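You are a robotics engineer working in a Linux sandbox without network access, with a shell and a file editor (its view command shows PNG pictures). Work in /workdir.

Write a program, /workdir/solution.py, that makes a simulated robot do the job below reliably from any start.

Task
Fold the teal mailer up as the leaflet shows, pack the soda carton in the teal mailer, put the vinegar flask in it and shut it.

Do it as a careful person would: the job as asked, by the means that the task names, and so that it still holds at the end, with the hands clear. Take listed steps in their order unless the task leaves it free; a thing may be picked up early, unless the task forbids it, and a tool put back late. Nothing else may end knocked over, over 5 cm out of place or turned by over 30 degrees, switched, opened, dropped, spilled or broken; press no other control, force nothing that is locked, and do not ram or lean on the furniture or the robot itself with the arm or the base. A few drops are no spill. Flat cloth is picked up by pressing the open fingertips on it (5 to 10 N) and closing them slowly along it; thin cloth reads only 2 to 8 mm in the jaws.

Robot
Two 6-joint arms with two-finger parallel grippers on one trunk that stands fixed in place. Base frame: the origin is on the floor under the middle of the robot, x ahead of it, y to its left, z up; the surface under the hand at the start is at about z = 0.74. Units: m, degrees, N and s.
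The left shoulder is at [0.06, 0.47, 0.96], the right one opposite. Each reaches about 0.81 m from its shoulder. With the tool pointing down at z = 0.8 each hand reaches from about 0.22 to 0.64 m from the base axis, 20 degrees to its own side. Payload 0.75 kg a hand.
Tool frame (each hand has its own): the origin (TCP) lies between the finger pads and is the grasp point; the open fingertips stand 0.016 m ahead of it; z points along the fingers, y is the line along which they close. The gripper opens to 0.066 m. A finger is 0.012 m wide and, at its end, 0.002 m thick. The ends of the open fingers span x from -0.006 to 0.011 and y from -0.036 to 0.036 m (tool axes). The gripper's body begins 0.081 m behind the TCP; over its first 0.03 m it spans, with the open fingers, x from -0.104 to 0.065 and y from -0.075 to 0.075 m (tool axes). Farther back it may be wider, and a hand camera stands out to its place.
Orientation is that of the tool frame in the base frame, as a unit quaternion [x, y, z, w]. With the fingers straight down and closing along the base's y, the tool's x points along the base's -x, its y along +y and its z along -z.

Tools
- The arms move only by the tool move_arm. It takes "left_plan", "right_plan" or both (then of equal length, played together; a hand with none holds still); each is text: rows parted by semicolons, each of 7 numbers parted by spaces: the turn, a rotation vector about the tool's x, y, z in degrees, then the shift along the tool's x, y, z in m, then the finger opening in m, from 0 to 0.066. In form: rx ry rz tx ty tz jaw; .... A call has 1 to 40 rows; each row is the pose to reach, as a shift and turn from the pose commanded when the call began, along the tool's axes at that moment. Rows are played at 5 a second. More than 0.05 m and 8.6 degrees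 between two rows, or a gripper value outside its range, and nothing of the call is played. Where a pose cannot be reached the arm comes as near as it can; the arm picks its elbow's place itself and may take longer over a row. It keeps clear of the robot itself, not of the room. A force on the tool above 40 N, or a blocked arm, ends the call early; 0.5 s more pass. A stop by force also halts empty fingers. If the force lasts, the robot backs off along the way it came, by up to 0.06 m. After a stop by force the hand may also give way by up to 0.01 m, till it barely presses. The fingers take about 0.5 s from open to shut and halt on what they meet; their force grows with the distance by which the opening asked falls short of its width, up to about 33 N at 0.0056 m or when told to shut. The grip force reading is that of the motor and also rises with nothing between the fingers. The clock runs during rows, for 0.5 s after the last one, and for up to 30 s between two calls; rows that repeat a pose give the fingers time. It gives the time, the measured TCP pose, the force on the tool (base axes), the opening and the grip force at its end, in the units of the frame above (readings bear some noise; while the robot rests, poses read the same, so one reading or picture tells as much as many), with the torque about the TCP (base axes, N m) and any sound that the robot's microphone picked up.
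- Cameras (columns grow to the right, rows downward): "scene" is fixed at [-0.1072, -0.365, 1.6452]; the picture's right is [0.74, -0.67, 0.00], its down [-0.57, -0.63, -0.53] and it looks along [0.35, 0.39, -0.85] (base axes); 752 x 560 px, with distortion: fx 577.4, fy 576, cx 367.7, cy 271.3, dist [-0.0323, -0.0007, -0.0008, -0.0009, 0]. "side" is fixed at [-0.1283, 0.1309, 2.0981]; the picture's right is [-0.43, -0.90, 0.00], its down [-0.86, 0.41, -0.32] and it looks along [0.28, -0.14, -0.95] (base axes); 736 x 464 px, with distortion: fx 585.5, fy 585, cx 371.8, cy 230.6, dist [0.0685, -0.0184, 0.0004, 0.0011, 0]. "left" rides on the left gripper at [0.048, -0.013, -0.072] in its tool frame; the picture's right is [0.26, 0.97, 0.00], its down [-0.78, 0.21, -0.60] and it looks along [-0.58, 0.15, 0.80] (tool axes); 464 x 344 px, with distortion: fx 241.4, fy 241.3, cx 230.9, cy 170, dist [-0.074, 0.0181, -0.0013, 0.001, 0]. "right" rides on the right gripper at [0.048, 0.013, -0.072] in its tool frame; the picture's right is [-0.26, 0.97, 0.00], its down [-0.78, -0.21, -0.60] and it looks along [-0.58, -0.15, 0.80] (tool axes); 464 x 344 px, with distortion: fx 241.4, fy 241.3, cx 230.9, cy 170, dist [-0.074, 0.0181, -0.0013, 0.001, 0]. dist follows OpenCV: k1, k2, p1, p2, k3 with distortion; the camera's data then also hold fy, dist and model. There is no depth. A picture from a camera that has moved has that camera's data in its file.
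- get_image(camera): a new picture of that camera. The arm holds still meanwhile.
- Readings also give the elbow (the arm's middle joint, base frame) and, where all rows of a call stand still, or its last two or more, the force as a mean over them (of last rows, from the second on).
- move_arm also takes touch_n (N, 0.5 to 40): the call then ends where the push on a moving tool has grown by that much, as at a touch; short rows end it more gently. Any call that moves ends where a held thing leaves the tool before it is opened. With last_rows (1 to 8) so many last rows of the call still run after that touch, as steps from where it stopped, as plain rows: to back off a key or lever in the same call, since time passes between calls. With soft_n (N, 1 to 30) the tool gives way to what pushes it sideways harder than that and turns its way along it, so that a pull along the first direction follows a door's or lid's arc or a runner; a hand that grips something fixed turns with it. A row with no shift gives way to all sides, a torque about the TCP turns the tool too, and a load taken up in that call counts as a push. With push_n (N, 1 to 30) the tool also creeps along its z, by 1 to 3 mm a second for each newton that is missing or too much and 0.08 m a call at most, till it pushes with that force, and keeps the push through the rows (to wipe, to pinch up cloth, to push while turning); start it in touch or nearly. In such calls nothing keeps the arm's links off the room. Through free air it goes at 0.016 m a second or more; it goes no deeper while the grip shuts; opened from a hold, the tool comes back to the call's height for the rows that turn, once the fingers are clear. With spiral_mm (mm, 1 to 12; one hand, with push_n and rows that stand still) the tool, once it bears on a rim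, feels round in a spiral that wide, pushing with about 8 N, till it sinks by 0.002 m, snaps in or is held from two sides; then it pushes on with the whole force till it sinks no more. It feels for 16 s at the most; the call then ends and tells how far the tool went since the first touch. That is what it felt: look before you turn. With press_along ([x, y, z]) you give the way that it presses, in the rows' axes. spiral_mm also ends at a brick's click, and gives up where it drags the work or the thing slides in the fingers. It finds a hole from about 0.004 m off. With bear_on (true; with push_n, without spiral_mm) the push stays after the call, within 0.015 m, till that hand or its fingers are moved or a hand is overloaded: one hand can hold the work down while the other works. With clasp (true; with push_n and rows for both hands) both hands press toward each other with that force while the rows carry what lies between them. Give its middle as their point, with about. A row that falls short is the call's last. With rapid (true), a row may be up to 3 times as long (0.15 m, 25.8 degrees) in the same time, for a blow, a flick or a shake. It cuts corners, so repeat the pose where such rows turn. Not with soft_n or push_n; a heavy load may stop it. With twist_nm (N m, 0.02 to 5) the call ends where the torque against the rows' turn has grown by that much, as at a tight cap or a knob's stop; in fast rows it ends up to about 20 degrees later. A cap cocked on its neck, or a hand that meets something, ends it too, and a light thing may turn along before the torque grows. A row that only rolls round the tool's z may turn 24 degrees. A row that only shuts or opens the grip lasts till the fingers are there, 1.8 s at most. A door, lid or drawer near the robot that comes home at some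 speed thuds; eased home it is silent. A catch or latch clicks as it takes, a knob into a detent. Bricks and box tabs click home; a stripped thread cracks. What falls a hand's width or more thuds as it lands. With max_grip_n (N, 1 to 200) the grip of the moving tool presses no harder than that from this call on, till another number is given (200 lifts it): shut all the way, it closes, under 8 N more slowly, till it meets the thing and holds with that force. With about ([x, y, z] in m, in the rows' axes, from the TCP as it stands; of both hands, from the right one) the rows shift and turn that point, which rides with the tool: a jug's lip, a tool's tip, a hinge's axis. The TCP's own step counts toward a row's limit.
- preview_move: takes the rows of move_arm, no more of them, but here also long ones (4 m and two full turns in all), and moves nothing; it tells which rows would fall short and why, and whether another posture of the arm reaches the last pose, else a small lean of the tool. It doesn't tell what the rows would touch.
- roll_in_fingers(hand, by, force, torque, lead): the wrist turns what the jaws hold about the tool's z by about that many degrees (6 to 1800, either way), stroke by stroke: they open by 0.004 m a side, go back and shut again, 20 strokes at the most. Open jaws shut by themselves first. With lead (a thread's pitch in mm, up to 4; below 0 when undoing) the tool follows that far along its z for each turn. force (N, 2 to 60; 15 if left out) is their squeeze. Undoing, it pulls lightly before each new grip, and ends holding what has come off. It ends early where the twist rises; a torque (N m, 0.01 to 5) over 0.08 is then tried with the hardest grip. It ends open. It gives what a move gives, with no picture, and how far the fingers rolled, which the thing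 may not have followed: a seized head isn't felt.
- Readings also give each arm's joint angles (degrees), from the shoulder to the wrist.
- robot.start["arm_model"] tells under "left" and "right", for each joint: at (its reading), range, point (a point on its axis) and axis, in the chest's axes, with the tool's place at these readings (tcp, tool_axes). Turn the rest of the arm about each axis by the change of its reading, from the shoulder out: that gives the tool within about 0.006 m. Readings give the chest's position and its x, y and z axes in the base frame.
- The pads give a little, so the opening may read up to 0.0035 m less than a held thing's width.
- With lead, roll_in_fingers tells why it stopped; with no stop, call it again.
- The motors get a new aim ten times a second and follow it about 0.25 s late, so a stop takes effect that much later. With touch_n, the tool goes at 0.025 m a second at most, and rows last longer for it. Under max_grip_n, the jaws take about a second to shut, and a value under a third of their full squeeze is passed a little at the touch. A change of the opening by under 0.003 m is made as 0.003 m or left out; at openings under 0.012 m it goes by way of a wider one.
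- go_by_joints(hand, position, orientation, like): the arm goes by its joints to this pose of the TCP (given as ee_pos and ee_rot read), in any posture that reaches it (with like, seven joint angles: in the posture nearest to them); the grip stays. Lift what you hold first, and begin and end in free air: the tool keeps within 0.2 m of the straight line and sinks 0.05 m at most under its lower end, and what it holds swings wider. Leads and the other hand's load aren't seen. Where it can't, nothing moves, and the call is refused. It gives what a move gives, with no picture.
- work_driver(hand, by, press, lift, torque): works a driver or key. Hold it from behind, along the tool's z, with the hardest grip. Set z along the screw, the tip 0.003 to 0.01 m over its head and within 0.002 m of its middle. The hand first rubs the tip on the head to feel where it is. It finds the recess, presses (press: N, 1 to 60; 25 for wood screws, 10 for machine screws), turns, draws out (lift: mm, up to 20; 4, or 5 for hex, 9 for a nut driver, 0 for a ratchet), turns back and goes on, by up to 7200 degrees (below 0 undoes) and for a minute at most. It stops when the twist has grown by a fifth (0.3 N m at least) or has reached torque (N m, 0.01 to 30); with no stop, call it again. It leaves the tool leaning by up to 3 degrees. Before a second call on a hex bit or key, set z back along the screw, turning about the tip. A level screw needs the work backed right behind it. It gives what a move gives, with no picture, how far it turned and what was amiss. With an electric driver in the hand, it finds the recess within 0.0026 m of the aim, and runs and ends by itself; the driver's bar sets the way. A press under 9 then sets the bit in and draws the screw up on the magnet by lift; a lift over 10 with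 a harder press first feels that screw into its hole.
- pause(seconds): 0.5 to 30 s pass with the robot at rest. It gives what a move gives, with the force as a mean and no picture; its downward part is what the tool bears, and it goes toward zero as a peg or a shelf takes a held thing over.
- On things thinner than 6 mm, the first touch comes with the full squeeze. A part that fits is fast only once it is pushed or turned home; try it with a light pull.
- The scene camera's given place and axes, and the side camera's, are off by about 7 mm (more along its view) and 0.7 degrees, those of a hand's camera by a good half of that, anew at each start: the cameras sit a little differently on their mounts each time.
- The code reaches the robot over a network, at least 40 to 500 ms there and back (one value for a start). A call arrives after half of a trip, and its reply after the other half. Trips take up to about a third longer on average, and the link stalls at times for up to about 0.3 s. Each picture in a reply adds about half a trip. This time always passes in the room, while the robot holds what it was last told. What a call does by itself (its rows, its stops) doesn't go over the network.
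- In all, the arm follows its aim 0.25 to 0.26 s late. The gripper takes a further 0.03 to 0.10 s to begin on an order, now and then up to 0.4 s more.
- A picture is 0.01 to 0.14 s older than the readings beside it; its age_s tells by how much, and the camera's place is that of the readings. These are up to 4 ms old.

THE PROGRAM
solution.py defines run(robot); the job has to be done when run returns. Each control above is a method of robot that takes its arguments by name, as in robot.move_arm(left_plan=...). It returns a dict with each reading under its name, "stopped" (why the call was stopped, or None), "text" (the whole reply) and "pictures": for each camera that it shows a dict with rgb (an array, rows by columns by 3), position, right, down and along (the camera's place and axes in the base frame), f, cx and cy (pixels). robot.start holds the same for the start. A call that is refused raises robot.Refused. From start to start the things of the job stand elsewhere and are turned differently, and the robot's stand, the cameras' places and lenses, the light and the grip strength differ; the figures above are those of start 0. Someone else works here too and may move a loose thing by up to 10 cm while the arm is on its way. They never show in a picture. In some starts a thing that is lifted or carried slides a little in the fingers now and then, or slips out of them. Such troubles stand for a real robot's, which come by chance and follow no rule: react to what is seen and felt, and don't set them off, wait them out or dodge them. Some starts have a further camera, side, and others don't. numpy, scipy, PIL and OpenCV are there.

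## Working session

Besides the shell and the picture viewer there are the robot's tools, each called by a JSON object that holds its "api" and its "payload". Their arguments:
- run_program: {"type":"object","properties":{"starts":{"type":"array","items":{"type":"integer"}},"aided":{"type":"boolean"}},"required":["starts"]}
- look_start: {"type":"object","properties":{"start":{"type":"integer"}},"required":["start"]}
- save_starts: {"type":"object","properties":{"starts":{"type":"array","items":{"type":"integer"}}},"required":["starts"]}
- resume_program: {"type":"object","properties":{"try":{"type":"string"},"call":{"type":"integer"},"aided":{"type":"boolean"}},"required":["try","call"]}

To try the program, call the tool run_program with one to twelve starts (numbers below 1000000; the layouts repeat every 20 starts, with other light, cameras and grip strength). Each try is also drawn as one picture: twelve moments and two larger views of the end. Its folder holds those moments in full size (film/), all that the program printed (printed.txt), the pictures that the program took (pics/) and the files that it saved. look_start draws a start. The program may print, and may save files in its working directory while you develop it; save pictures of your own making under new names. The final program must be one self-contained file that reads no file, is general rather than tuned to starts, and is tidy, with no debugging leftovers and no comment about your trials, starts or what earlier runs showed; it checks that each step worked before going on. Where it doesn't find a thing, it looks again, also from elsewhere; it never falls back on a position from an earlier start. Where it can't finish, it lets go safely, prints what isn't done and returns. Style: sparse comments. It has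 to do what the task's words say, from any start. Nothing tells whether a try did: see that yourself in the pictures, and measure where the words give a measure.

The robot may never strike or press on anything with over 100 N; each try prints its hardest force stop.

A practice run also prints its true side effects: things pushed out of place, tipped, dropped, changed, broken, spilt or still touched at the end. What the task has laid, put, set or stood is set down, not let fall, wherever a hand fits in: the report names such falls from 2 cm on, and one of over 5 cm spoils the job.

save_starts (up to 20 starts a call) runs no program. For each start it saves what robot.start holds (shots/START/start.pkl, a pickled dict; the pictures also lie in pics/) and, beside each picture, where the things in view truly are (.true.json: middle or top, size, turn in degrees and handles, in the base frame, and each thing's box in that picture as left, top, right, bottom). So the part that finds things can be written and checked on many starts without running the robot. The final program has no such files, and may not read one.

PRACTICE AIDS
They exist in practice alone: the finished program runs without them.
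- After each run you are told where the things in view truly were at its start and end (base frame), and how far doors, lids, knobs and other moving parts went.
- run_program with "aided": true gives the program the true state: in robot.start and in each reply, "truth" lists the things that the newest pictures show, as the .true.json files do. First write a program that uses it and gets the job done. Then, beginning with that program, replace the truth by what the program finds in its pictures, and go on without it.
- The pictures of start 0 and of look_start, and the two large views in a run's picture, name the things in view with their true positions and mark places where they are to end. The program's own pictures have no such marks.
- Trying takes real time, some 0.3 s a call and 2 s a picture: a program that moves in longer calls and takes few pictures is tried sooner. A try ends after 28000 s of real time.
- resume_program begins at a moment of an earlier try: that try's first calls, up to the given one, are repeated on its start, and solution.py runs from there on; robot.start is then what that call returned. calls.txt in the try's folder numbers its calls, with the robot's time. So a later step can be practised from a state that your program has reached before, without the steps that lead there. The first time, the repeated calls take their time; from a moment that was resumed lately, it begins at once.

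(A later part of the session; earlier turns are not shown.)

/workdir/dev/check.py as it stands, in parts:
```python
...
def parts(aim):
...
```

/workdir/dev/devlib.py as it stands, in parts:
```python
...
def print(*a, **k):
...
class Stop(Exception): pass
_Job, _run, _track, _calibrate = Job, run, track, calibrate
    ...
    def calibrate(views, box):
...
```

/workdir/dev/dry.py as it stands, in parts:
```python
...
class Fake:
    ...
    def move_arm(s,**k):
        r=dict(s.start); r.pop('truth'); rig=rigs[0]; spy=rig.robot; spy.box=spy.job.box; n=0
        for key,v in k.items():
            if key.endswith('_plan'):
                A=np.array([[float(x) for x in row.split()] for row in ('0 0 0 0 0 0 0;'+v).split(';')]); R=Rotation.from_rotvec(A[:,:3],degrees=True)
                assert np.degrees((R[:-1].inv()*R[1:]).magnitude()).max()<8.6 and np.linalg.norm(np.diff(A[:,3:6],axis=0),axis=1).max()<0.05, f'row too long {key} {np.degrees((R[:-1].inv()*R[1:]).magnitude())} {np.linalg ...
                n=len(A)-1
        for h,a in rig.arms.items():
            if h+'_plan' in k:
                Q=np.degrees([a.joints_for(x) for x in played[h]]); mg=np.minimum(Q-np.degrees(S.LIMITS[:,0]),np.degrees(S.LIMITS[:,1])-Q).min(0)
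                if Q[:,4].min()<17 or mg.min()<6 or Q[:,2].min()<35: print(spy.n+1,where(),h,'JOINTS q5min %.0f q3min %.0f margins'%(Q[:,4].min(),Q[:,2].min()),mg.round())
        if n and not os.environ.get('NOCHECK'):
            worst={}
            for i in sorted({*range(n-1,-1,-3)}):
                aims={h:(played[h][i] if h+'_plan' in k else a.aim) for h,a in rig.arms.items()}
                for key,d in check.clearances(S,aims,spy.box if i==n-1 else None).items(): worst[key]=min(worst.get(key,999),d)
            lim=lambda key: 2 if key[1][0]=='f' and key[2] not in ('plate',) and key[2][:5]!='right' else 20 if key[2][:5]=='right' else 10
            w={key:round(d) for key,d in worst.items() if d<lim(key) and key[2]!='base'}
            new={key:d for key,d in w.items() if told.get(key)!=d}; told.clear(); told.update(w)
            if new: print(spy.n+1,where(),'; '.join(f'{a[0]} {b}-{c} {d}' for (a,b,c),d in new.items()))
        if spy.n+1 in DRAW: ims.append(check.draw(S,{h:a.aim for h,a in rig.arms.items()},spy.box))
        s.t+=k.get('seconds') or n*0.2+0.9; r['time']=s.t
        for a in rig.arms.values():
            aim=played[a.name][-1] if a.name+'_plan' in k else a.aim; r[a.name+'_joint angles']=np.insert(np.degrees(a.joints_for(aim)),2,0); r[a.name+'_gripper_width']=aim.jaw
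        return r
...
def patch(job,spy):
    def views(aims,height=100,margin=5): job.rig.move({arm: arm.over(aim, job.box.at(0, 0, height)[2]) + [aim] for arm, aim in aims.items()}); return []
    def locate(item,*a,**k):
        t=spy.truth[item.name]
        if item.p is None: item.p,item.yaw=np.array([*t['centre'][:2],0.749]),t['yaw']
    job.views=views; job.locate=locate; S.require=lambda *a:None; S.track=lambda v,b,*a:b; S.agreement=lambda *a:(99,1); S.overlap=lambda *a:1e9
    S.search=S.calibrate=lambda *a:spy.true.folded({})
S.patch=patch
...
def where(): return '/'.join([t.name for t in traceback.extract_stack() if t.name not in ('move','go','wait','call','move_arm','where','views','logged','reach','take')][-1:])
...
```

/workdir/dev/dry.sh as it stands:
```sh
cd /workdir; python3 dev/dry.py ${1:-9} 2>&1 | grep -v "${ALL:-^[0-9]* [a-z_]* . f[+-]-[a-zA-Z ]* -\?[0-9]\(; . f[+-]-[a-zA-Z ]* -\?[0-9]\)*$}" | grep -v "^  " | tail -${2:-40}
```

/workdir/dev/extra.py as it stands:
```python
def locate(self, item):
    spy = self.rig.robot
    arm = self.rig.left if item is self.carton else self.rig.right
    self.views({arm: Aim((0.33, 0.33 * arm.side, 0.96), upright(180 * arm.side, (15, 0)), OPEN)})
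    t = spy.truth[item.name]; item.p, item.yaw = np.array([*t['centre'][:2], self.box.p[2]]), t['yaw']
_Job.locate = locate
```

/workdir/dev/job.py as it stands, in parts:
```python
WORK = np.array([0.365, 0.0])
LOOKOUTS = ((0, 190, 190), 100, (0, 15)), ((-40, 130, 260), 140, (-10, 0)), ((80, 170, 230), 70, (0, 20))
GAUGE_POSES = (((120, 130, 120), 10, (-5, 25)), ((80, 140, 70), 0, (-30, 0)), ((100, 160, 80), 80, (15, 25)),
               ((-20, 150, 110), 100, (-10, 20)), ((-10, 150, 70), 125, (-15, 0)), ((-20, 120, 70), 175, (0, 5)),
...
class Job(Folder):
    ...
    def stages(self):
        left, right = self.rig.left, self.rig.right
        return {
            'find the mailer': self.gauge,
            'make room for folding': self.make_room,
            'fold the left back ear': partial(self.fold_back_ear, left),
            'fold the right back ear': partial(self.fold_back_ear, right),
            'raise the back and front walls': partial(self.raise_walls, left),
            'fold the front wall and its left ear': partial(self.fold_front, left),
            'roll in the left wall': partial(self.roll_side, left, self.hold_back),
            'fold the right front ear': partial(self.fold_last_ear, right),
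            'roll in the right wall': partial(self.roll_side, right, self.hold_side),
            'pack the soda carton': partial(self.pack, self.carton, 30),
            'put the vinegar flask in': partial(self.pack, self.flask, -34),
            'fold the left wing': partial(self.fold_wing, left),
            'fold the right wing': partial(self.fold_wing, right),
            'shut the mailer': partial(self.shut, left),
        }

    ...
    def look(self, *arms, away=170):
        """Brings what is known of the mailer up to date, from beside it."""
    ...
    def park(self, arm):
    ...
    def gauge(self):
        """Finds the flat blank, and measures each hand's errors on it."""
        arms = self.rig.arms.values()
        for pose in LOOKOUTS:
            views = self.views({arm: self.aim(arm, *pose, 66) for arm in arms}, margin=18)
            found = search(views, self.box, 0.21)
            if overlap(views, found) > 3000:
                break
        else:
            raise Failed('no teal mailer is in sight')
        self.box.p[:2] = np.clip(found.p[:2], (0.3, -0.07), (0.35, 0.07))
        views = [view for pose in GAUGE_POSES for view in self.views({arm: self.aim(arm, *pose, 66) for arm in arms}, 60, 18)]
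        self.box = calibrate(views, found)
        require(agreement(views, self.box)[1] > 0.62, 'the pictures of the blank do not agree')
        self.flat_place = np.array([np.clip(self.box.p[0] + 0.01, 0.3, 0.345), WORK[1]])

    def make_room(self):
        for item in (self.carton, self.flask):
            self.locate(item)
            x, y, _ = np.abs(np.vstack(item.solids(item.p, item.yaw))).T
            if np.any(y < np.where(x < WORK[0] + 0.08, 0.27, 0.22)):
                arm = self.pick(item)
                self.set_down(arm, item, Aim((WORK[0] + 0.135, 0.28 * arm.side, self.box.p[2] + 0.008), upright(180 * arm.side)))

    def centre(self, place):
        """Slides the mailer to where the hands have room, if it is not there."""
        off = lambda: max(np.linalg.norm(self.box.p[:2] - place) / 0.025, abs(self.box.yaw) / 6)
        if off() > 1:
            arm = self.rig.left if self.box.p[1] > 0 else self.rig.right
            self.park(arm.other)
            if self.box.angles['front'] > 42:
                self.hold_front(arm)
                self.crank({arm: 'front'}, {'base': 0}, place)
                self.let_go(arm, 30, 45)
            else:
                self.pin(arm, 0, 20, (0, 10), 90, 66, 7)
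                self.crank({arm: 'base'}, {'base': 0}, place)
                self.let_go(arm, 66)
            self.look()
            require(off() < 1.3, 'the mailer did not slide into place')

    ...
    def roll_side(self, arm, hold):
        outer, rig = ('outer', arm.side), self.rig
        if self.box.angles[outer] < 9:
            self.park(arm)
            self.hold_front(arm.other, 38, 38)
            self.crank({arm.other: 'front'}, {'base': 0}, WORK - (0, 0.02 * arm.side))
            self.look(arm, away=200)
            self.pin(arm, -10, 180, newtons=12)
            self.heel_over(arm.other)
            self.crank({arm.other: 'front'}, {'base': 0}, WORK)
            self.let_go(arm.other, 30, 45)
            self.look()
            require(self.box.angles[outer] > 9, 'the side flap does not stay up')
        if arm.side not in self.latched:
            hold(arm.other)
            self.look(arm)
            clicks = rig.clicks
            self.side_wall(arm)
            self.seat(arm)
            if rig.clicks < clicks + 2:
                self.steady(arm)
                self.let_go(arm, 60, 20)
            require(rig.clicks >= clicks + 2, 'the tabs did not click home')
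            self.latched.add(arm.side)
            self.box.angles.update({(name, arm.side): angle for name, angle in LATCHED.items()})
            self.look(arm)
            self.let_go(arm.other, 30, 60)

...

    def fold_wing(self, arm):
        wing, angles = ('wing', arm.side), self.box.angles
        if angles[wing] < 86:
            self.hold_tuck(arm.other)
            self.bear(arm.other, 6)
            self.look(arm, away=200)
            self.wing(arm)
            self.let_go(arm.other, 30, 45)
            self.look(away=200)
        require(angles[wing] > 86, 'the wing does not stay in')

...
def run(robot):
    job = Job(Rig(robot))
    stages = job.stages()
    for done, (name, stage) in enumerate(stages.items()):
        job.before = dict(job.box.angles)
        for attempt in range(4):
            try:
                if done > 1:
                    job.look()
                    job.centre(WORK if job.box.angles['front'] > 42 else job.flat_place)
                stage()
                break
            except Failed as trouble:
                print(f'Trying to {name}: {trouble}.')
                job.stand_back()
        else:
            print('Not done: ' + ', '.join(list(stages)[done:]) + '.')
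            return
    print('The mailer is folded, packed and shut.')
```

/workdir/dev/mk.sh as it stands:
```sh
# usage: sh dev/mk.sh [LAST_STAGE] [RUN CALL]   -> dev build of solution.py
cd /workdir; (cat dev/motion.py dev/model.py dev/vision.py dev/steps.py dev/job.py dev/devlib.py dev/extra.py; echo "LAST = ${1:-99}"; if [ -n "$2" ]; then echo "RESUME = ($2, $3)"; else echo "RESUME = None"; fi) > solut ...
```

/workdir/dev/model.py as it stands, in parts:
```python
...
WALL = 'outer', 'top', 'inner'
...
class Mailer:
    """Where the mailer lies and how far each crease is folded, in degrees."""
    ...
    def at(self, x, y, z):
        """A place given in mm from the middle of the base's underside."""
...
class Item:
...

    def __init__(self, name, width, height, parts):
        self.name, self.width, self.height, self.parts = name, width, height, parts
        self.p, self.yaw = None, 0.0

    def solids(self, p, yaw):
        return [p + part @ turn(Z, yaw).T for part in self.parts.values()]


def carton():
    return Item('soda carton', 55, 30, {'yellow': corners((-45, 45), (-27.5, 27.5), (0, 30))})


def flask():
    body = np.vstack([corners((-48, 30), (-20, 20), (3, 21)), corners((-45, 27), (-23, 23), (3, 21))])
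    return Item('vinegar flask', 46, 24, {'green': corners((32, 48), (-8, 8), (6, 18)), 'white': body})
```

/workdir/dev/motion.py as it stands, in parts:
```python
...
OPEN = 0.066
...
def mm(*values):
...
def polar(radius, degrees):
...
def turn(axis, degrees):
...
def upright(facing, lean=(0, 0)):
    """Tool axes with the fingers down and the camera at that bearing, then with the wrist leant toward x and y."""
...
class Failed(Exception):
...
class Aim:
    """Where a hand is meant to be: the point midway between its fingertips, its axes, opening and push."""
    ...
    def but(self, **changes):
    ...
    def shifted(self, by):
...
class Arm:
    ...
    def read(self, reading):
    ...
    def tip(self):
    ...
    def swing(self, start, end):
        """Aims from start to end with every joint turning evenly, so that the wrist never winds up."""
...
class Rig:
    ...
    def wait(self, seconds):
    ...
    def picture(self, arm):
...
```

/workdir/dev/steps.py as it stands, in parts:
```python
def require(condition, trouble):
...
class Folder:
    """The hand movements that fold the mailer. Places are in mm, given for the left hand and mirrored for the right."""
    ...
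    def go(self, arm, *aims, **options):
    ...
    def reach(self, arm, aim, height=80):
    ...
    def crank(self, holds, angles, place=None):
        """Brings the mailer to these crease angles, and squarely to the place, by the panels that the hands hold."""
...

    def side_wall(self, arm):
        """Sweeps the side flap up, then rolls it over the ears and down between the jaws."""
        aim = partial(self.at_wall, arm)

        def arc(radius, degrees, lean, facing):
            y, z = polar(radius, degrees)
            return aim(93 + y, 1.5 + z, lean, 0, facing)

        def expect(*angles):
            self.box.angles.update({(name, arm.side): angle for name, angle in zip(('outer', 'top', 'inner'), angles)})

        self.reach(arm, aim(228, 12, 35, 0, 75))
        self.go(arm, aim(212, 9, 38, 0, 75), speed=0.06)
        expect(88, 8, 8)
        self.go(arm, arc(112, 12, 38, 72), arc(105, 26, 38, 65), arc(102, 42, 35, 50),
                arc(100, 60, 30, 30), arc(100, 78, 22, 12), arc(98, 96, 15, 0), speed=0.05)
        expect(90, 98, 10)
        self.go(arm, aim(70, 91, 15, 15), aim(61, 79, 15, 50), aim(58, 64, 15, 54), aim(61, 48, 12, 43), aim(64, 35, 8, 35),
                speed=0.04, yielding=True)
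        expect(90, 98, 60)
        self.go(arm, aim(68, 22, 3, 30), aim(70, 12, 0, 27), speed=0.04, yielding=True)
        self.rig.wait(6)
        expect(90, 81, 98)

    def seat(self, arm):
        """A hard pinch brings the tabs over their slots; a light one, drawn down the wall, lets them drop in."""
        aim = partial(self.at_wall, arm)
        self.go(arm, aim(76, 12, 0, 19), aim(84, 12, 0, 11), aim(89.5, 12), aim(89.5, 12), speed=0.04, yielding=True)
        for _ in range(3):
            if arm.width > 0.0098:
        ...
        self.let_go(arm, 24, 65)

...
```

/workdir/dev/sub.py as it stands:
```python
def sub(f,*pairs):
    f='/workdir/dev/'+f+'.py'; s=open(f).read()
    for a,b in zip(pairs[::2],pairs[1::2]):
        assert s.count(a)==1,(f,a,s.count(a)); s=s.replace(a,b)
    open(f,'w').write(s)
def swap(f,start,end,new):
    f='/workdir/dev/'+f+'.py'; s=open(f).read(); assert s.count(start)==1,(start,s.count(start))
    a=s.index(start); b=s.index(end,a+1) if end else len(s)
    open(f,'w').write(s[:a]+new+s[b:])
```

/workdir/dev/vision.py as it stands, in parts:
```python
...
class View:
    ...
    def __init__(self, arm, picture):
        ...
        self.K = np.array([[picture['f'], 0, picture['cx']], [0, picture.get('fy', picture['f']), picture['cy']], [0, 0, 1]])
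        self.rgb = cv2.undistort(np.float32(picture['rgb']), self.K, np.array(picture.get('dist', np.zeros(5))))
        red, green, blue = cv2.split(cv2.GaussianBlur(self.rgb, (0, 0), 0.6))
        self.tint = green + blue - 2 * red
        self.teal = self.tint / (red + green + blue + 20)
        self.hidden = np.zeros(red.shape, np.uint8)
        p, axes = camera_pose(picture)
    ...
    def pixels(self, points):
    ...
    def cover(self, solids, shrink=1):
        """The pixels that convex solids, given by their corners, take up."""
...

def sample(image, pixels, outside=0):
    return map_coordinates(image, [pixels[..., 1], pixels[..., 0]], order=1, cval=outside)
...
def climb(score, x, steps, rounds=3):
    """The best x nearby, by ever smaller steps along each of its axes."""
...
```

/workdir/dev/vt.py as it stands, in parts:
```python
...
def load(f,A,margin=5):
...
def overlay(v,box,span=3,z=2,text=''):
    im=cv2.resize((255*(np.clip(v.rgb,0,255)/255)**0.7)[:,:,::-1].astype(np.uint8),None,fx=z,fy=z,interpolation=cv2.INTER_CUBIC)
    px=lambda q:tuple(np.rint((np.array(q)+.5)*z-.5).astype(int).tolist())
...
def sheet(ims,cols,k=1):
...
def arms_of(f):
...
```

View /tmp/a.png

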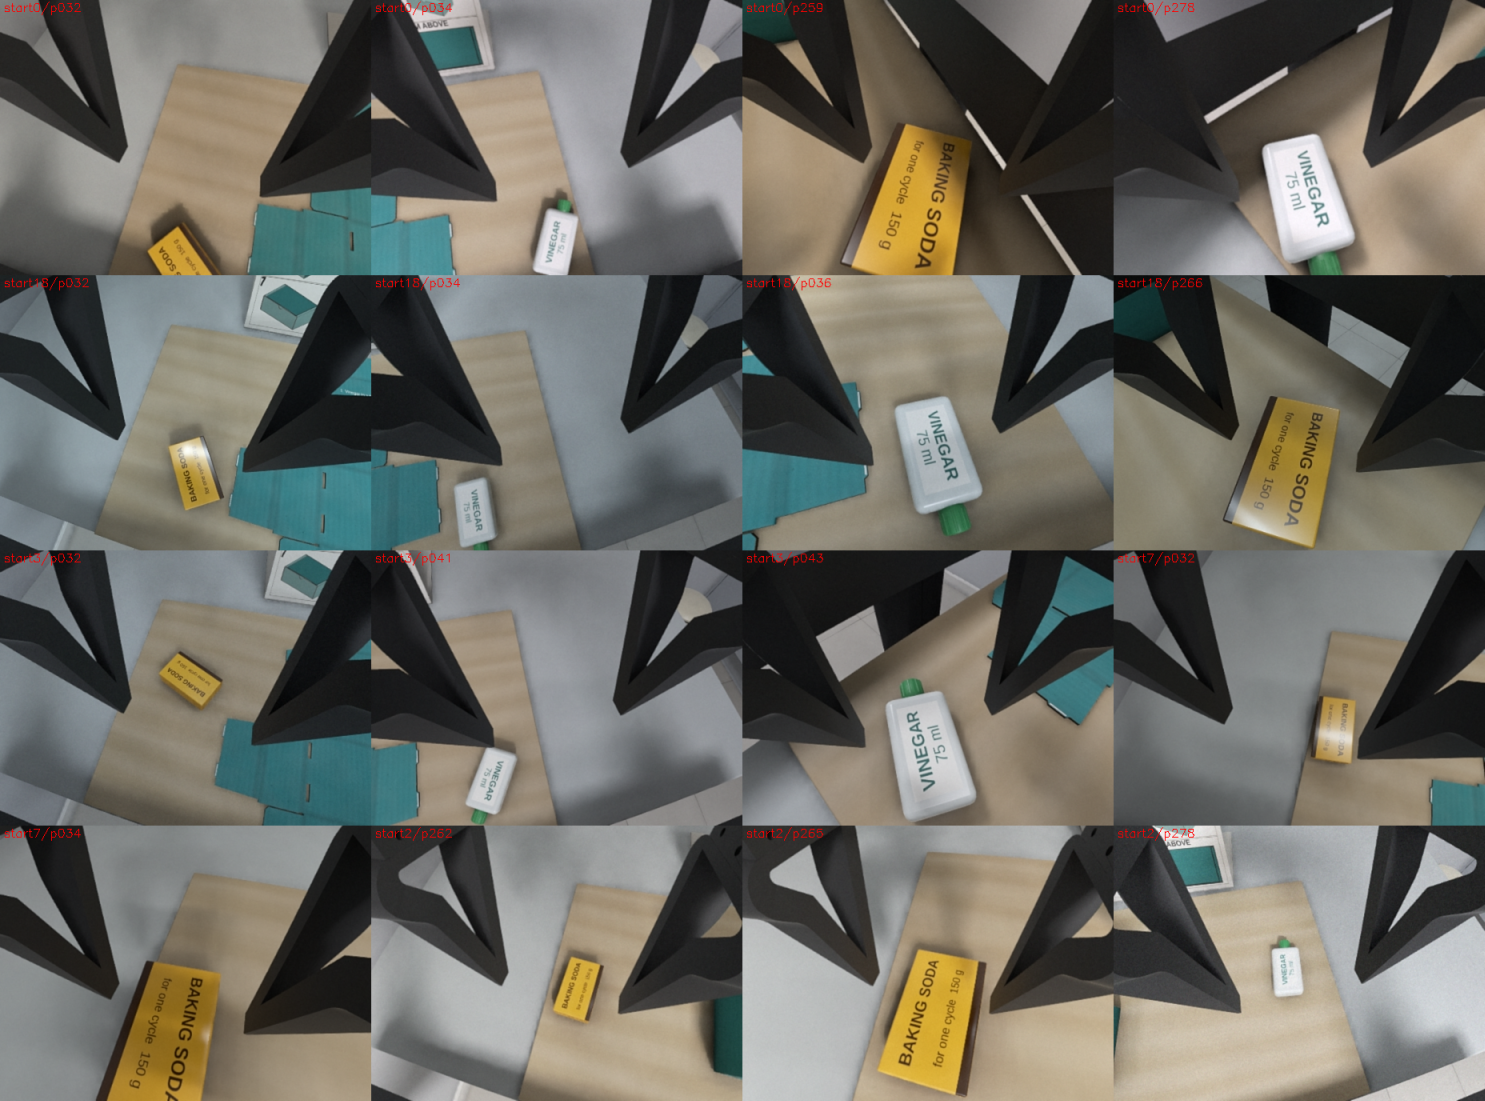

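```bash
cd /workdir; cat >> dev/vt.py <<'E'
def pics(run,start='*',where=None,margin=5,step=1):
    for R in sorted(glob.glob('/workdir/runs/%03d_start%s'%(run,start))):
        F=sorted(glob.glob(R+'/p???.pkl')); A=arms_of(F[-1])
        for f in F[::step]:
            if where and pickle.load(open(f,'rb'))['where'] not in where: continue
            v,b=load(f,A,margin); v.name=f[14:-4]; yield v,b
E
cat > /tmp/c.py <<'E'
exec(open('/workdir/dev/vt.py').read())
from collections import defaultdict
S=defaultdict(list)
for run in (48,49):
  for v,b in pics(run,step=1):
    T=v.d['state']['truth']; r,g,bl=cv2.split(cv2.GaussianBlur(v.rgb,(0,0),0.6)); t=r+g+bl+20
    F=np.dstack([(r-bl)/t,(np.minimum(r,g)-bl)/t,(g-np.maximum(r,bl))/t,v.teal,t/300])*100
    for it in (carton(),flask()):
        if it.name not in T: continue
        c=np.array(T[it.name]['centre']); 
        if c[2]>0.7645 or abs(c[1])<0.1: continue
        so=it.solids(np.r_[c[:2],0.749],T[it.name]['yaw'])
        if not 0.03<((c-v.p)@v.R[:,2])<0.35: continue
        for col,s in zip(it.parts,so):
            m=(v.cover([s.mean(0)+(s-s.mean(0))*0.5])>0)&(v.hidden==0); S[col,v.name[:-5],v.arm.name].append(F[m])
        if it.name[0]=='v':
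            q=np.vstack(so); q=q.mean(0)+(q-q.mean(0))*1.9; q2=q.mean(0)+(q-q.mean(0))*0.8
            m=(v.cover([q])>v.cover([q2]))&(v.hidden==0); S['around',v.name[:-5],v.arm.name].append(F[m])
print(T['vinegar flask'])
for k in sorted(S):
    A=np.vstack(S[k])
    if len(A)>150: print(k[0],k[1][4:],k[2][0],' | '.join('%d %d %d'%tuple(x) for x in np.percentile(A,[15,50,85],axis=0).T))
E
python3 /tmp/c.py
```

```text
{'name': 'vinegar flask', 'centre': [0.409, -0.375, 0.761], 'size': [0.096, 0.046, 0.024], 'yaw': 122.0, 'tilt': 0, 'foot_top_z': [0.749, 0.773]}
around start2 r 5 6 7 | 3 4 4 | -2 -2 -2 | -10 -9 -7 | 172 186 195
around start0 r 0 7 9 | 0 4 4 | -4 -3 0 | -13 -11 0 | 74 159 178
around start18 r 4 5 6 | 3 3 4 | -1 -1 -1 | -8 -7 -6 | 118 138 152
around start3 r 7 7 8 | 3 4 4 | -3 -3 -3 | -12 -11 -10 | 128 144 152
around start7 r 5 5 6 | 4 4 4 | -1 -1 -1 | -8 -7 -6 | 123 140 147
green start2 r -7 -6 -6 | -7 -6 -6 | 14 14 15 | 26 28 29 | 107 119 125
green start0 r -5 -4 -1 | -5 -4 -1 | 0 11 13 | 3 20 25 | 90 115 148
green start18 r -8 -7 -6 | -8 -7 -6 | 12 14 15 | 25 30 32 | 75 84 97
green start3 r -6 -5 -1 | -6 -5 -1 | 0 10 13 | 2 20 26 | 86 107 192
white start2 r -4 0 0 | -4 0 0 | 0 0 0 | 0 1 8 | 186 241 248
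white start0 r -2 0 0 | -2 0 0 | 0 0 0 | 0 0 4 | 191 236 251
white start18 r -4 -2 -2 | -4 -2 -2 | 0 0 0 | 3 4 9 | 139 170 189
white start3 r -3 0 0 | -3 0 0 | 0 0 0 | 0 1 7 | 153 207 217
yellow start2 l 33 36 37 | 24 26 27 | -10 -9 -9 | -47 -45 -43 | 122 151 153
yellow start0 l 32 35 36 | 21 23 25 | -12 -10 -10 | -47 -46 -43 | 110 145 152
yellow start18 l 20 30 32 | 14 22 24 | -8 -7 -6 | -41 -38 -27 | 94 120 137
yellow start3 l 26 29 31 | 18 21 23 | -8 -7 -7 | -40 -37 -33 | 111 134 151
yellow start7 l 19 38 39 | 12 26 27 | -12 -12 -6 | -52 -50 -25 | 88 100 151
```

```bash
cd /workdir; python3 - <<'E'
exec(open('dev/sub.py').read())
sub('vision','''        self.rgb = cv2.undistort(np.float32(picture['rgb']), self.K, np.array(picture.get('dist', np.zeros(5))))
        red, green, blue = cv2.split(cv2.GaussianBlur(self.rgb, (0, 0), 0.6))
        self.tint = green + blue - 2 * red
        self.teal = self.tint / (red + green + blue + 20)
''','''        straight = cv2.undistort(np.float32(picture['rgb']), self.K, np.array(picture.get('dist', np.zeros(5))))
        self.channels = red, green, blue = cv2.split(cv2.GaussianBlur(straight, (0, 0), 0.6))
        self.tint, light = green + blue - 2 * red, red + green + blue + 20
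        self.teal = self.tint / light
        self.colours = {'yellow': ramp((np.minimum(red, green) - blue) / light, 0.08, 0.15),
                        'green': ramp((green - np.maximum(red, blue)) / light, 0.045, 0.09),
                        'white': ramp(self.teal, -0.11, 0.01) * ramp(self.teal, 0.22, 0.15) * ramp(light, 150, 260)}
''','def sample(','''def ramp(values, low, high):
    return np.clip((values - low) / (high - low), 0, 1)


def sample(''')
open('dev/vision.py','a').write('''

def likeness(views, item, x):
    """How well the item's colours and outline show, from 0 to 2, if it lies at x: its place and its yaw."""
    scores = []
    for view in views:
        for colour, solid in zip(item.parts, item.solids(x[:3], x[3])):
            hull = cv2.convexHull(np.float32(view.pixels(solid)))[:, 0]
            hull = np.vstack([hull, hull[0]])
            run = np.r_[0, np.cumsum(np.linalg.norm(np.diff(hull, axis=0), axis=1))]
            count = int(np.linalg.norm(solid - solid[0], axis=1).max() * 1000)
            rim = np.column_stack([np.interp(np.arange(count) * run[-1] / count, run, axis) for axis in hull.T])
            out = (np.roll(rim, -1, 0) - np.roll(rim, 1, 0))[:, ::-1] * (1, -1)
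            out /= np.linalg.norm(out, axis=1, keepdims=True) + 1e-9
            rings = np.array([rim - 1.3 * out, rim + 1.3 * out, rim - 3 * out, rim + 3 * out, (rim + rim.mean(0)) / 2])
            step = np.diff(np.log([sample(channel, rings[:2]) + 10 for channel in view.channels]), axis=1)[:, 0]
            edge = np.tanh(3 * np.abs(step.mean(0)) + 12 * step.std(0))
            inside, outside, core = sample(view.colours[colour], rings[2:])
            seen = sample(view.hidden, rings, 1).max(0) == 0
            scores.append(np.where(seen, edge + (inside + core) / 2 - outside, 0.5))
    return np.concatenate(scores).mean()


def find(views, item, floor):
    """The item's likeliest place and yaw on the floor's level, starting from the patches of its first colour."""
    colour, part = next(iter(item.parts.items()))
    middle, guesses = part.mean(0), []
    for view in views:
        patches = np.uint8(view.colours[colour] > 0.6) & (1 - view.hidden)
        _, _, stats, centres = cv2.connectedComponentsWithStats(cv2.morphologyEx(patches, cv2.MORPH_OPEN, np.ones((3, 3))))
        for k in 1 + np.argsort(-stats[1:, 4])[:4]:
            ray = view.R @ np.linalg.solve(view.K, [*centres[k], 1])
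            if ray[2] < -0.25:
                spot = view.p + ray * (floor + middle[2] - view.p[2]) / ray[2]
                guesses += [np.r_[spot - turn(Z, yaw) @ middle, yaw] for yaw in range(0, 360, 8)]
    score = partial(likeness, views, item)
    fits = [climb(score, x, (0.004, 0.004, 0, 4), 4) for x in sorted(guesses, key=score)[-5:]]
    return max((x for x in fits if score(x) > 0.85), key=score, default=None)
''')
sub('vt','np.clip(v.rgb,0,255)','np.clip(np.dstack(v.channels),0,255)')
open('dev/vt.py','a').write('''def itempic(v,it,x,text='',size=240):
    S=it.solids(x[:3],x[3]); P=v.pixels(np.vstack(S)); c=(P.min(0)+P.max(0))/2; z=size/(np.ptp(P,axis=0).max()*1.25)
    im=cv2.warpAffine(np.dstack(v.channels[::-1]).clip(0,255).astype(np.uint8),np.array([[z,0,size/2-z*c[0]],[0,z,size/2-z*c[1]]]),(size,size))
    for s in S: cv2.polylines(im,[cv2.convexHull(np.int32(np.rint((v.pixels(s)-c)*z+size/2)))],True,(255,0,255))
    cv2.putText(im,text,(2,12),0,0.4,(0,0,255)); return im
''')
E
cat > /tmp/c.py <<'E'
exec(open('/workdir/dev/vt.py').read())
ims=[]; H=[]
for run in (48,49):
  for v,b in pics(run,where=('locate','pick')):
    it=carton() if v.arm.side>0 else flask(); T=v.d['state']['truth'][it.name]; z=v.d['state']['box']['p'][2]
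    if 'start7' in v.name and v.name[-3:]>'035' or 'start18' in v.name and v.name[-3:]>'311': continue
    t=time.time(); x=find([v],it,z)
    if x is None: print(v.name,it.name,'none'); continue
    print(v.name[4:],it.name[0],v.d['where'][0],(x[:2]-T['centre'][:2])*1000,'%.1f %.2f %.1fs'%((x[3]-T['yaw']+90)%180-90,likeness([v],it,x),time.time()-t)); ims.append(itempic(v,it,x,v.name[4:]))
sheet(ims[:24],6)
E
python3 /tmp/c.py
```

```text
start2/p262 s l [-3.2  2.3] 0.0 1.92 0.1s
start2/p265 s p [-2.6  2.7] 3.5 1.50 0.1s
start2/p278 v l [-2.1 -1.4] 0.5 1.70 0.2s
start2/p281 v p [-2.8 -1.4] -0.5 1.54 0.2s
start0/p032 s l [19.  16.2] 1.0 1.04 0.2s
start0/p034 v l [ 7.3 -0.9] 0.0 1.63 0.2s
start0/p256 s l [17.7 15. ] 2.0 1.05 0.1s
start0/p259 s p [5. 0.] 1.0 1.34 0.1s
start0/p275 v l [ 7.6 -0.9] -0.5 1.65 0.2s
start0/p278 v p [ 7.3 -1.5] 0.5 1.62 0.1s
start18/p032 s l [-6.9 -8.1] 1.5 1.18 0.1s
start18/p034 v l [-0.2 -3. ] -0.5 1.16 0.2s
start18/p036 v p [ 0.4 -2.5] 0.0 1.55 0.1s
start18/p263 s l [-8.2 -8.2] 0.5 1.15 0.1s
start18/p266 s p [ 1.3 -3.8] 0.0 1.57 0.2s
start18/p282 v l [ 0.2 -5. ] 2.0 1.60 0.2s
start18/p285 v p [ 0.1 -4.5] 0.0 1.56 0.2s
049_start18/p310 vinegar flask none
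start3/p032 s l [-1.9  0.7] -1.0 1.97 0.1s
start3/p039 s l [-1.8  0.6] -1.0 1.97 0.1s
start3/p041 v l [-4.9  1.8] 0.0 1.62 0.2s
start3/p043 v p [-3.7  0.6] -0.5 1.58 0.2s
start7/p032 s l [16.2  9.8] 2.0 0.86 0.1s
start7/p034 s p [-7.4  7. ] 2.0 1.32 0.1s
```

View /tmp/a.png

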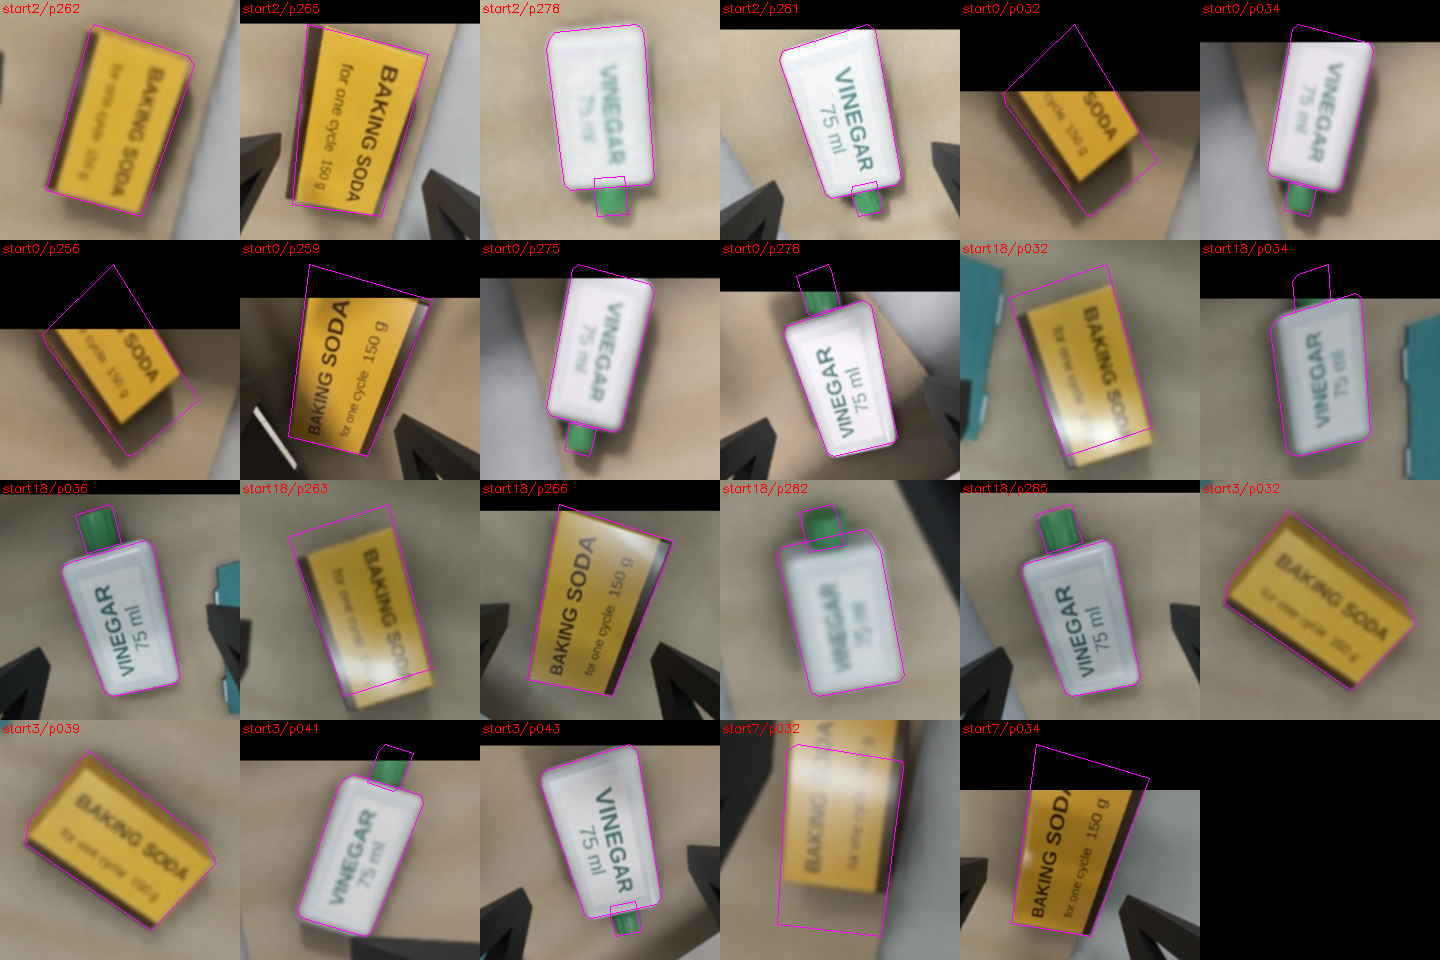

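```bash
cd /workdir; python3 - <<'E'
exec(open('dev/sub.py').read())
sub('vision','''    fits = [climb(score, x, (0.004, 0.004, 0, 4), 4) for x in sorted(guesses, key=score)[-5:]]
    return max((x for x in fits if score(x) > 0.85), key=score, default=None)
''','''    if not guesses:
        return None
    for _ in range(3):
        x = max((climb(score, x, (0.004, 0.004, 0, 4), 4) for x in sorted(guesses, key=score)[-5:]), key=score)
        guesses = [x + np.r_[turn(Z, x[3]) @ mm(along, across, 0), yaw]
                   for along in range(-27, 28, 3) for across in range(-12, 13, 3) for yaw in (-3, 0, 3)]
    return x if score(x) > 1.05 else None
''')
swap('steps','    def side_wall(','    def seat(','''    def expect(self, arm, *angles):
        self.box.angles.update({(name, arm.side): angle for name, angle in zip(WALL, angles)})

    def sweep_wall(self, arm):
        """Stands the side flap up against the ears; one that is already bent is caught between the jaws."""
        aim = partial(self.at_wall, arm)

        def arc(radius, degrees, lean, facing):
            y, z = polar(radius, degrees)
            return aim(93 + y, 1.5 + z, lean, 0, facing)

        if self.box.angles['top', arm.side] < 20:
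            way = [aim(228, 12, 35, 0, 75), aim(212, 9, 38, 0, 75), arc(112, 12, 38, 72), arc(105, 26, 38, 65),
                   arc(102, 42, 35, 50), arc(100, 60, 30, 30), arc(100, 78, 22, 12), arc(98, 96, 15, 0)]
        else:
            way = [aim(175, 85, 40, 56, 18), aim(112, 72, 40, 56, 12), aim(85, 74, 33, 56, 6)]
        self.reach(arm, way[0], 125)
        self.expect(arm, 90, 84, 60)
        self.go(arm, *way, speed=0.05, yielding=True)

    def roll_wall(self, arm):
        """Rolls the standing flap over the ears and down between the jaws."""
        aim = partial(self.at_wall, arm)
        self.go(arm, aim(74, 90, 26, 50, 4), aim(62, 79, 22, 56), aim(58, 64, 15, 54), aim(61, 48, 12, 43), aim(64, 35, 8, 35),
                speed=0.04, yielding=True)
        self.go(arm, aim(68, 22, 3, 30), aim(70, 12, 0, 27), speed=0.04, yielding=True)
        self.rig.wait(6)
        self.expect(arm, 90, 81, 98)

''')
sub('job','''        self.box = calibrate(views, found)
''','''        self.box = calibrate(views, found)
        for arm in arms:
            arm.aim = Aim(*arm.tip(), OPEN)
''','''            self.side_wall(arm)
''','''            for back, step in ((82, self.sweep_wall), (88, self.roll_wall)):
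                if not self.latched:
                    self.crank({arm.other: ('back ear', -arm.side)}, {'back': back})
                step(arm)
''',"            'make room for folding': self.make_room,\n","",'''                if done > 1:
                    job.look()
                    job.centre(WORK if job.box.angles['front'] > 42 else job.flat_place)
''','''                if done:
                    job.prepare()
''','GAUGE_POSES =','''SURVEYS = (((250, 330, 220), 180, (10, 0)), ((400, 480, 220), 90, (0, 0)), ((500, 260, 220), 60, (-20, 0)),
           ((240, 160, 240), 160, (0, 0)))
GAUGE_POSES =''')
swap('job','    def make_room(','    def centre(','''    def prepare(self):
        """Makes sure that the mailer lies where the hands have room, with nothing in the way of its flaps."""
        self.look()
        if len(self.latched) < 2:
            self.locate(self.carton, self.flask)
            for item in (self.carton, self.flask):
                x, y, _ = np.abs(item.outline()).T
                if np.any(y < np.where(x < WORK[0] + 0.075, 0.27, 0.22)):
                    self.shift(item, self.put_aside)
        self.centre(WORK if self.box.angles['front'] > 42 else self.flat_place)

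''')
swap('job','    def locate(','    def fold_wing(','''    def on_bench(self, arm, place, facing=0, lean=(-8, 0), jaw=0.0):
        """A pose like those of aim, but measured from the robot rather than from the mailer."""
        return Folder(self.rig, Mailer(self.box.p * Z)).aim(arm, place, facing, lean, jaw)

    def spot(self, views, item):
        x = find(views, item, self.box.p[2] + 0.001)
        if x is not None:
            item.p, item.yaw = x[:3], x[3]
        return x is not None

    def locate(self, *items):
        for pose in SURVEYS:
            views = self.views({arm: self.on_bench(arm, *pose, 66) for arm in self.rig.arms.values()})
            items = [item for item in items if not self.spot(views, item)]
            if not items:
                return
        raise Failed(f'the {items[0].name} is not in sight')

    def within(self, points, x, y):
        return bool(np.all(np.abs((points - self.box.at(2, 0, 0)) @ self.box.R)[..., :2] < mm(x, y)))

    def grasp(self, arm, item):
        """The hold across the item's width that suits the wrist and keeps the hand off the robot's base."""
        x, y, _ = item.p
        least = 75 if x < 0.32 else 14 - math.degrees(math.atan2(0.47 - arm.side * y, x - 0.06))
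        facing = arm.side * ((arm.side * item.yaw - least) % 180 + least)
        away = np.clip(250 * (0.285 - x), 0, 14) * -math.sin(math.radians(facing))
        return Aim(item.p + mm(0, 0, 6), turn(Z, facing) @ upright(0, (-8, away)), OPEN)

    def pick(self, arm, item):
        for _ in range(5):
            grip, before = self.grasp(arm, item), item.p
            views = self.views({arm: grip.shifted(mm(0, 0, 75) + grip.R[:, 0] * 0.012)})
            require(self.spot(views, item), f'the {item.name} is no longer there')
            if np.linalg.norm(item.p - before) < 0.012:
                break
        grip = self.grasp(arm, item)
        self.go(arm, *arm.swing(arm.aim, grip.shifted(mm(0, 0, 60))), speed=0.06)
        self.go(arm, grip, speed=0.025, touch_n=12)
        self.grip(arm, item.width, 10)
        self.go(arm, arm.aim.shifted(mm(0, 0, 14)), speed=0.06)

    def shift(self, item, put):
        """Picks the item up, turns it lengthwise clear of the mailer, and puts it. It is never let go in the air."""
        arm = self.rig.left if item.p[1] > self.box.p[1] else self.rig.right
        self.park(arm.other)
        self.pick(arm, item)
        try:
            if not self.within(item.p, 60, 90):
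                turned = self.on_bench(arm, (380, 300, 20))
                self.go(arm, *arm.swing(arm.aim, arm.aim.but(p=turned.p)), *arm.swing(arm.aim.but(p=turned.p), turned))
            put(arm, item)
        except Failed:
            if arm.width > item.width / 2000 and arm.aim.jaw == 0:
                self.put_aside(arm, item, 95)
            raise

    def set_down(self, arm, item, aim):
        self.go(arm, aim.shifted(Z * (arm.aim.p[2] - aim.p[2] - 0.008)), speed=0.06)
        with suppress(Failed):
            self.go(arm, aim, speed=0.025, touch_n=8)
        require(arm.tip()[0][2] < aim.p[2] + 0.016 and arm.width > item.width / 2000, f'the {item.name} did not go down')
        self.go(arm, aim.but(jaw=(item.width + 7) / 1000), max_grip_n=200)
        self.go(arm, arm.aim.shifted(mm(-8, 0, 80)), speed=0.08)

    def put_aside(self, arm, item, height=20):
        aside = self.on_bench(arm, (495, 280, 7))
        self.reach(arm, aside.shifted(mm(0, 0, 13)), height)
        self.set_down(arm, item, aside)

    def put_in(self, y, arm, item):
        def place(x, z):
            return self.aim(arm, (x, y * arm.side, z), 0, (-8, 0))

        self.look(arm.other)
        self.reach(arm, place(-14, 90), 90)
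        self.look(arm.other)
        held = np.r_[arm.tip()[0] - mm(0, 0, 7), self.box.yaw]
        score = partial(likeness, self.views({arm: arm.aim}, 0), item)
        x = climb(score, max((held + (slide / 1000, 0, -sag / 1000, yaw) for slide in range(-18, 19, 2)
                              for sag in (0, 4, 8) for yaw in (0, 180)), key=score), (0.002, 0.002, 0.002, 2))
        self.set_down(arm, item, place(2 + 1000 * (held - x)[0], 10))

    def pack(self, item, y):
        def packed():
            return self.within(item.outline(), 55, 77) and abs((item.p - self.box.p) @ self.box.R[:, 1] - y / 1000) < 0.018

        self.locate(item)
        if not packed():
            self.shift(item, partial(self.put_in, y))
            self.look()
            arm = self.rig.left if y > 0 else self.rig.right
            views = self.views({arm: self.aim(arm, (-8, abs(y), 110), 0, (-12, 0), 66)})
            require(self.spot(views, item) and packed(), f'the {item.name} does not lie well in the mailer')

''')
sub('model','''    def solids(self, p, yaw):''','''    def outline(self):
        return np.vstack(self.solids(self.p, self.yaw))

    def solids(self, p, yaw):''','name, width, height, parts):\n        self.name, self.width, self.height, self.parts = name, width, height, parts','name, width, parts):\n        self.name, self.width, self.parts = name, width, parts',"55, 30, {","55, {","46, 24, {","46, {")
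open('dev/extra.py','w').write('''_spot = _Job.spot
def spot(self, views, item):
    ok = _spot(self, views, item); spy = self.rig.robot; t = spy.truth.get(item.name)
    if ok: print(spy.n, 'SPOT', item.name[:4], '%.0f,%.0f,%.0f' % (*item.p[:2] * 1000, item.yaw), 'like %.2f' % likeness(views, item, np.r_[item.p, item.yaw]), 'err %.0f,%.0f,%.0f' % (*(item.p - t['centre'])[:2] * 1000, (item.yaw - t['yaw'] + 90) % 180 - 90) if t else '')
    else: print(spy.n, 'SPOT', item.name[:4], 'none')
    return ok
_Job.spot = spot
''')
swap('dry','    def locate(','    S.search=','''    def spot(views,item):
        t=spy.truth[item.name]
        if item.p is None: item.p,item.yaw=np.array([*t['centre'][:2],0.749]),t['yaw']
        return True
    sd=job.set_down
    def set_down(arm,item,aim): sd(arm,item,aim); item.p,item.yaw=aim.p-[0,0,0.007],0
    job.set_down=set_down; S.likeness=lambda v,i,x:-abs(x[0]-job.box.p[0]+0.014)
    job.views=views; job.spot=spot; S.require=lambda *a:None; S.track=lambda v,b,*a:b; S.agreement=lambda *a:(99,1); S.overlap=lambda *a:1e9
''')
sub('dry',"spy.box if i==n-1 else None","spy.box if i==n-1 or free else None","            worst={}\n","            worst={}; free=any(t.name in ('reach','views','shift') for t in traceback.extract_stack())\n","range(n-1,-1,-3)","range(n-1,-1,-2)")
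E
python3 /tmp/c.py | grep " s \|none"; sh dev/mk.sh; (sh dev/dry.sh 0 30 > /tmp/d0 &  sh dev/dry.sh 18 30 > /tmp/d1; wait); cut -c1-150 /tmp/d0; echo; cut -d' ' -f2- /tmp/d0 > /tmp/d2; grep -vFf /tmp/d2 /tmp/d1 | cut -c1-150
```

```text
start2/p262 s l [-3.2  2.3] 0.0 1.92 0.5s
start2/p265 s p [-2.6  0.7] 0.5 1.72 0.5s
start0/p032 s l [ 6.4 -0. ] 1.0 1.17 0.5s
start0/p256 s l [6.9 0.6] 2.5 1.21 0.5s
start0/p259 s p [5. 0.] 1.0 1.34 0.5s
start18/p032 s l [ 0.8 -2.8] 0.5 1.52 0.6s
start18/p263 s l [ 0.6 -2.9] 0.5 1.51 0.5s
start18/p266 s p [ 1.3 -3.8] 0.0 1.57 0.5s
049_start18/p310 vinegar flask none
start3/p032 s l [-1.7  0.5] -1.0 1.97 0.5s
start3/p039 s l [-1.8  0.6] -1.0 1.97 0.5s
start7/p032 s l [-7.7  7.7] 1.5 1.20 0.6s
start7/p034 s p [-7.4  7. ] 2.0 1.32 0.5s
82 pin r rail-back earR 8
133 steady l rail-tuck -1; l d405-tuck -1
135 steady l rail-wingL 4; l f+-outerL 0; l f+-topL -1; l f+-innerL 1; l f--outerL 0; l f--topL -1; l f--innerL 1
191 steady r rail-tuck 7; r d405-tuck -1
193 steady r rail-wingR 5; r f+-outerR 0; r f+-topR -1; r f+-innerR 1; r f--outerR 0; r f--topR -1; r f--innerR 1
272 crank left JOINTS q5min 16 q3min 61 margins [115.  34.  48.  37.  55. 105.]
The mailer is folded, packed and shut.
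dry ok 947 s 285 calls

dry ok 973 s 296 calls
```

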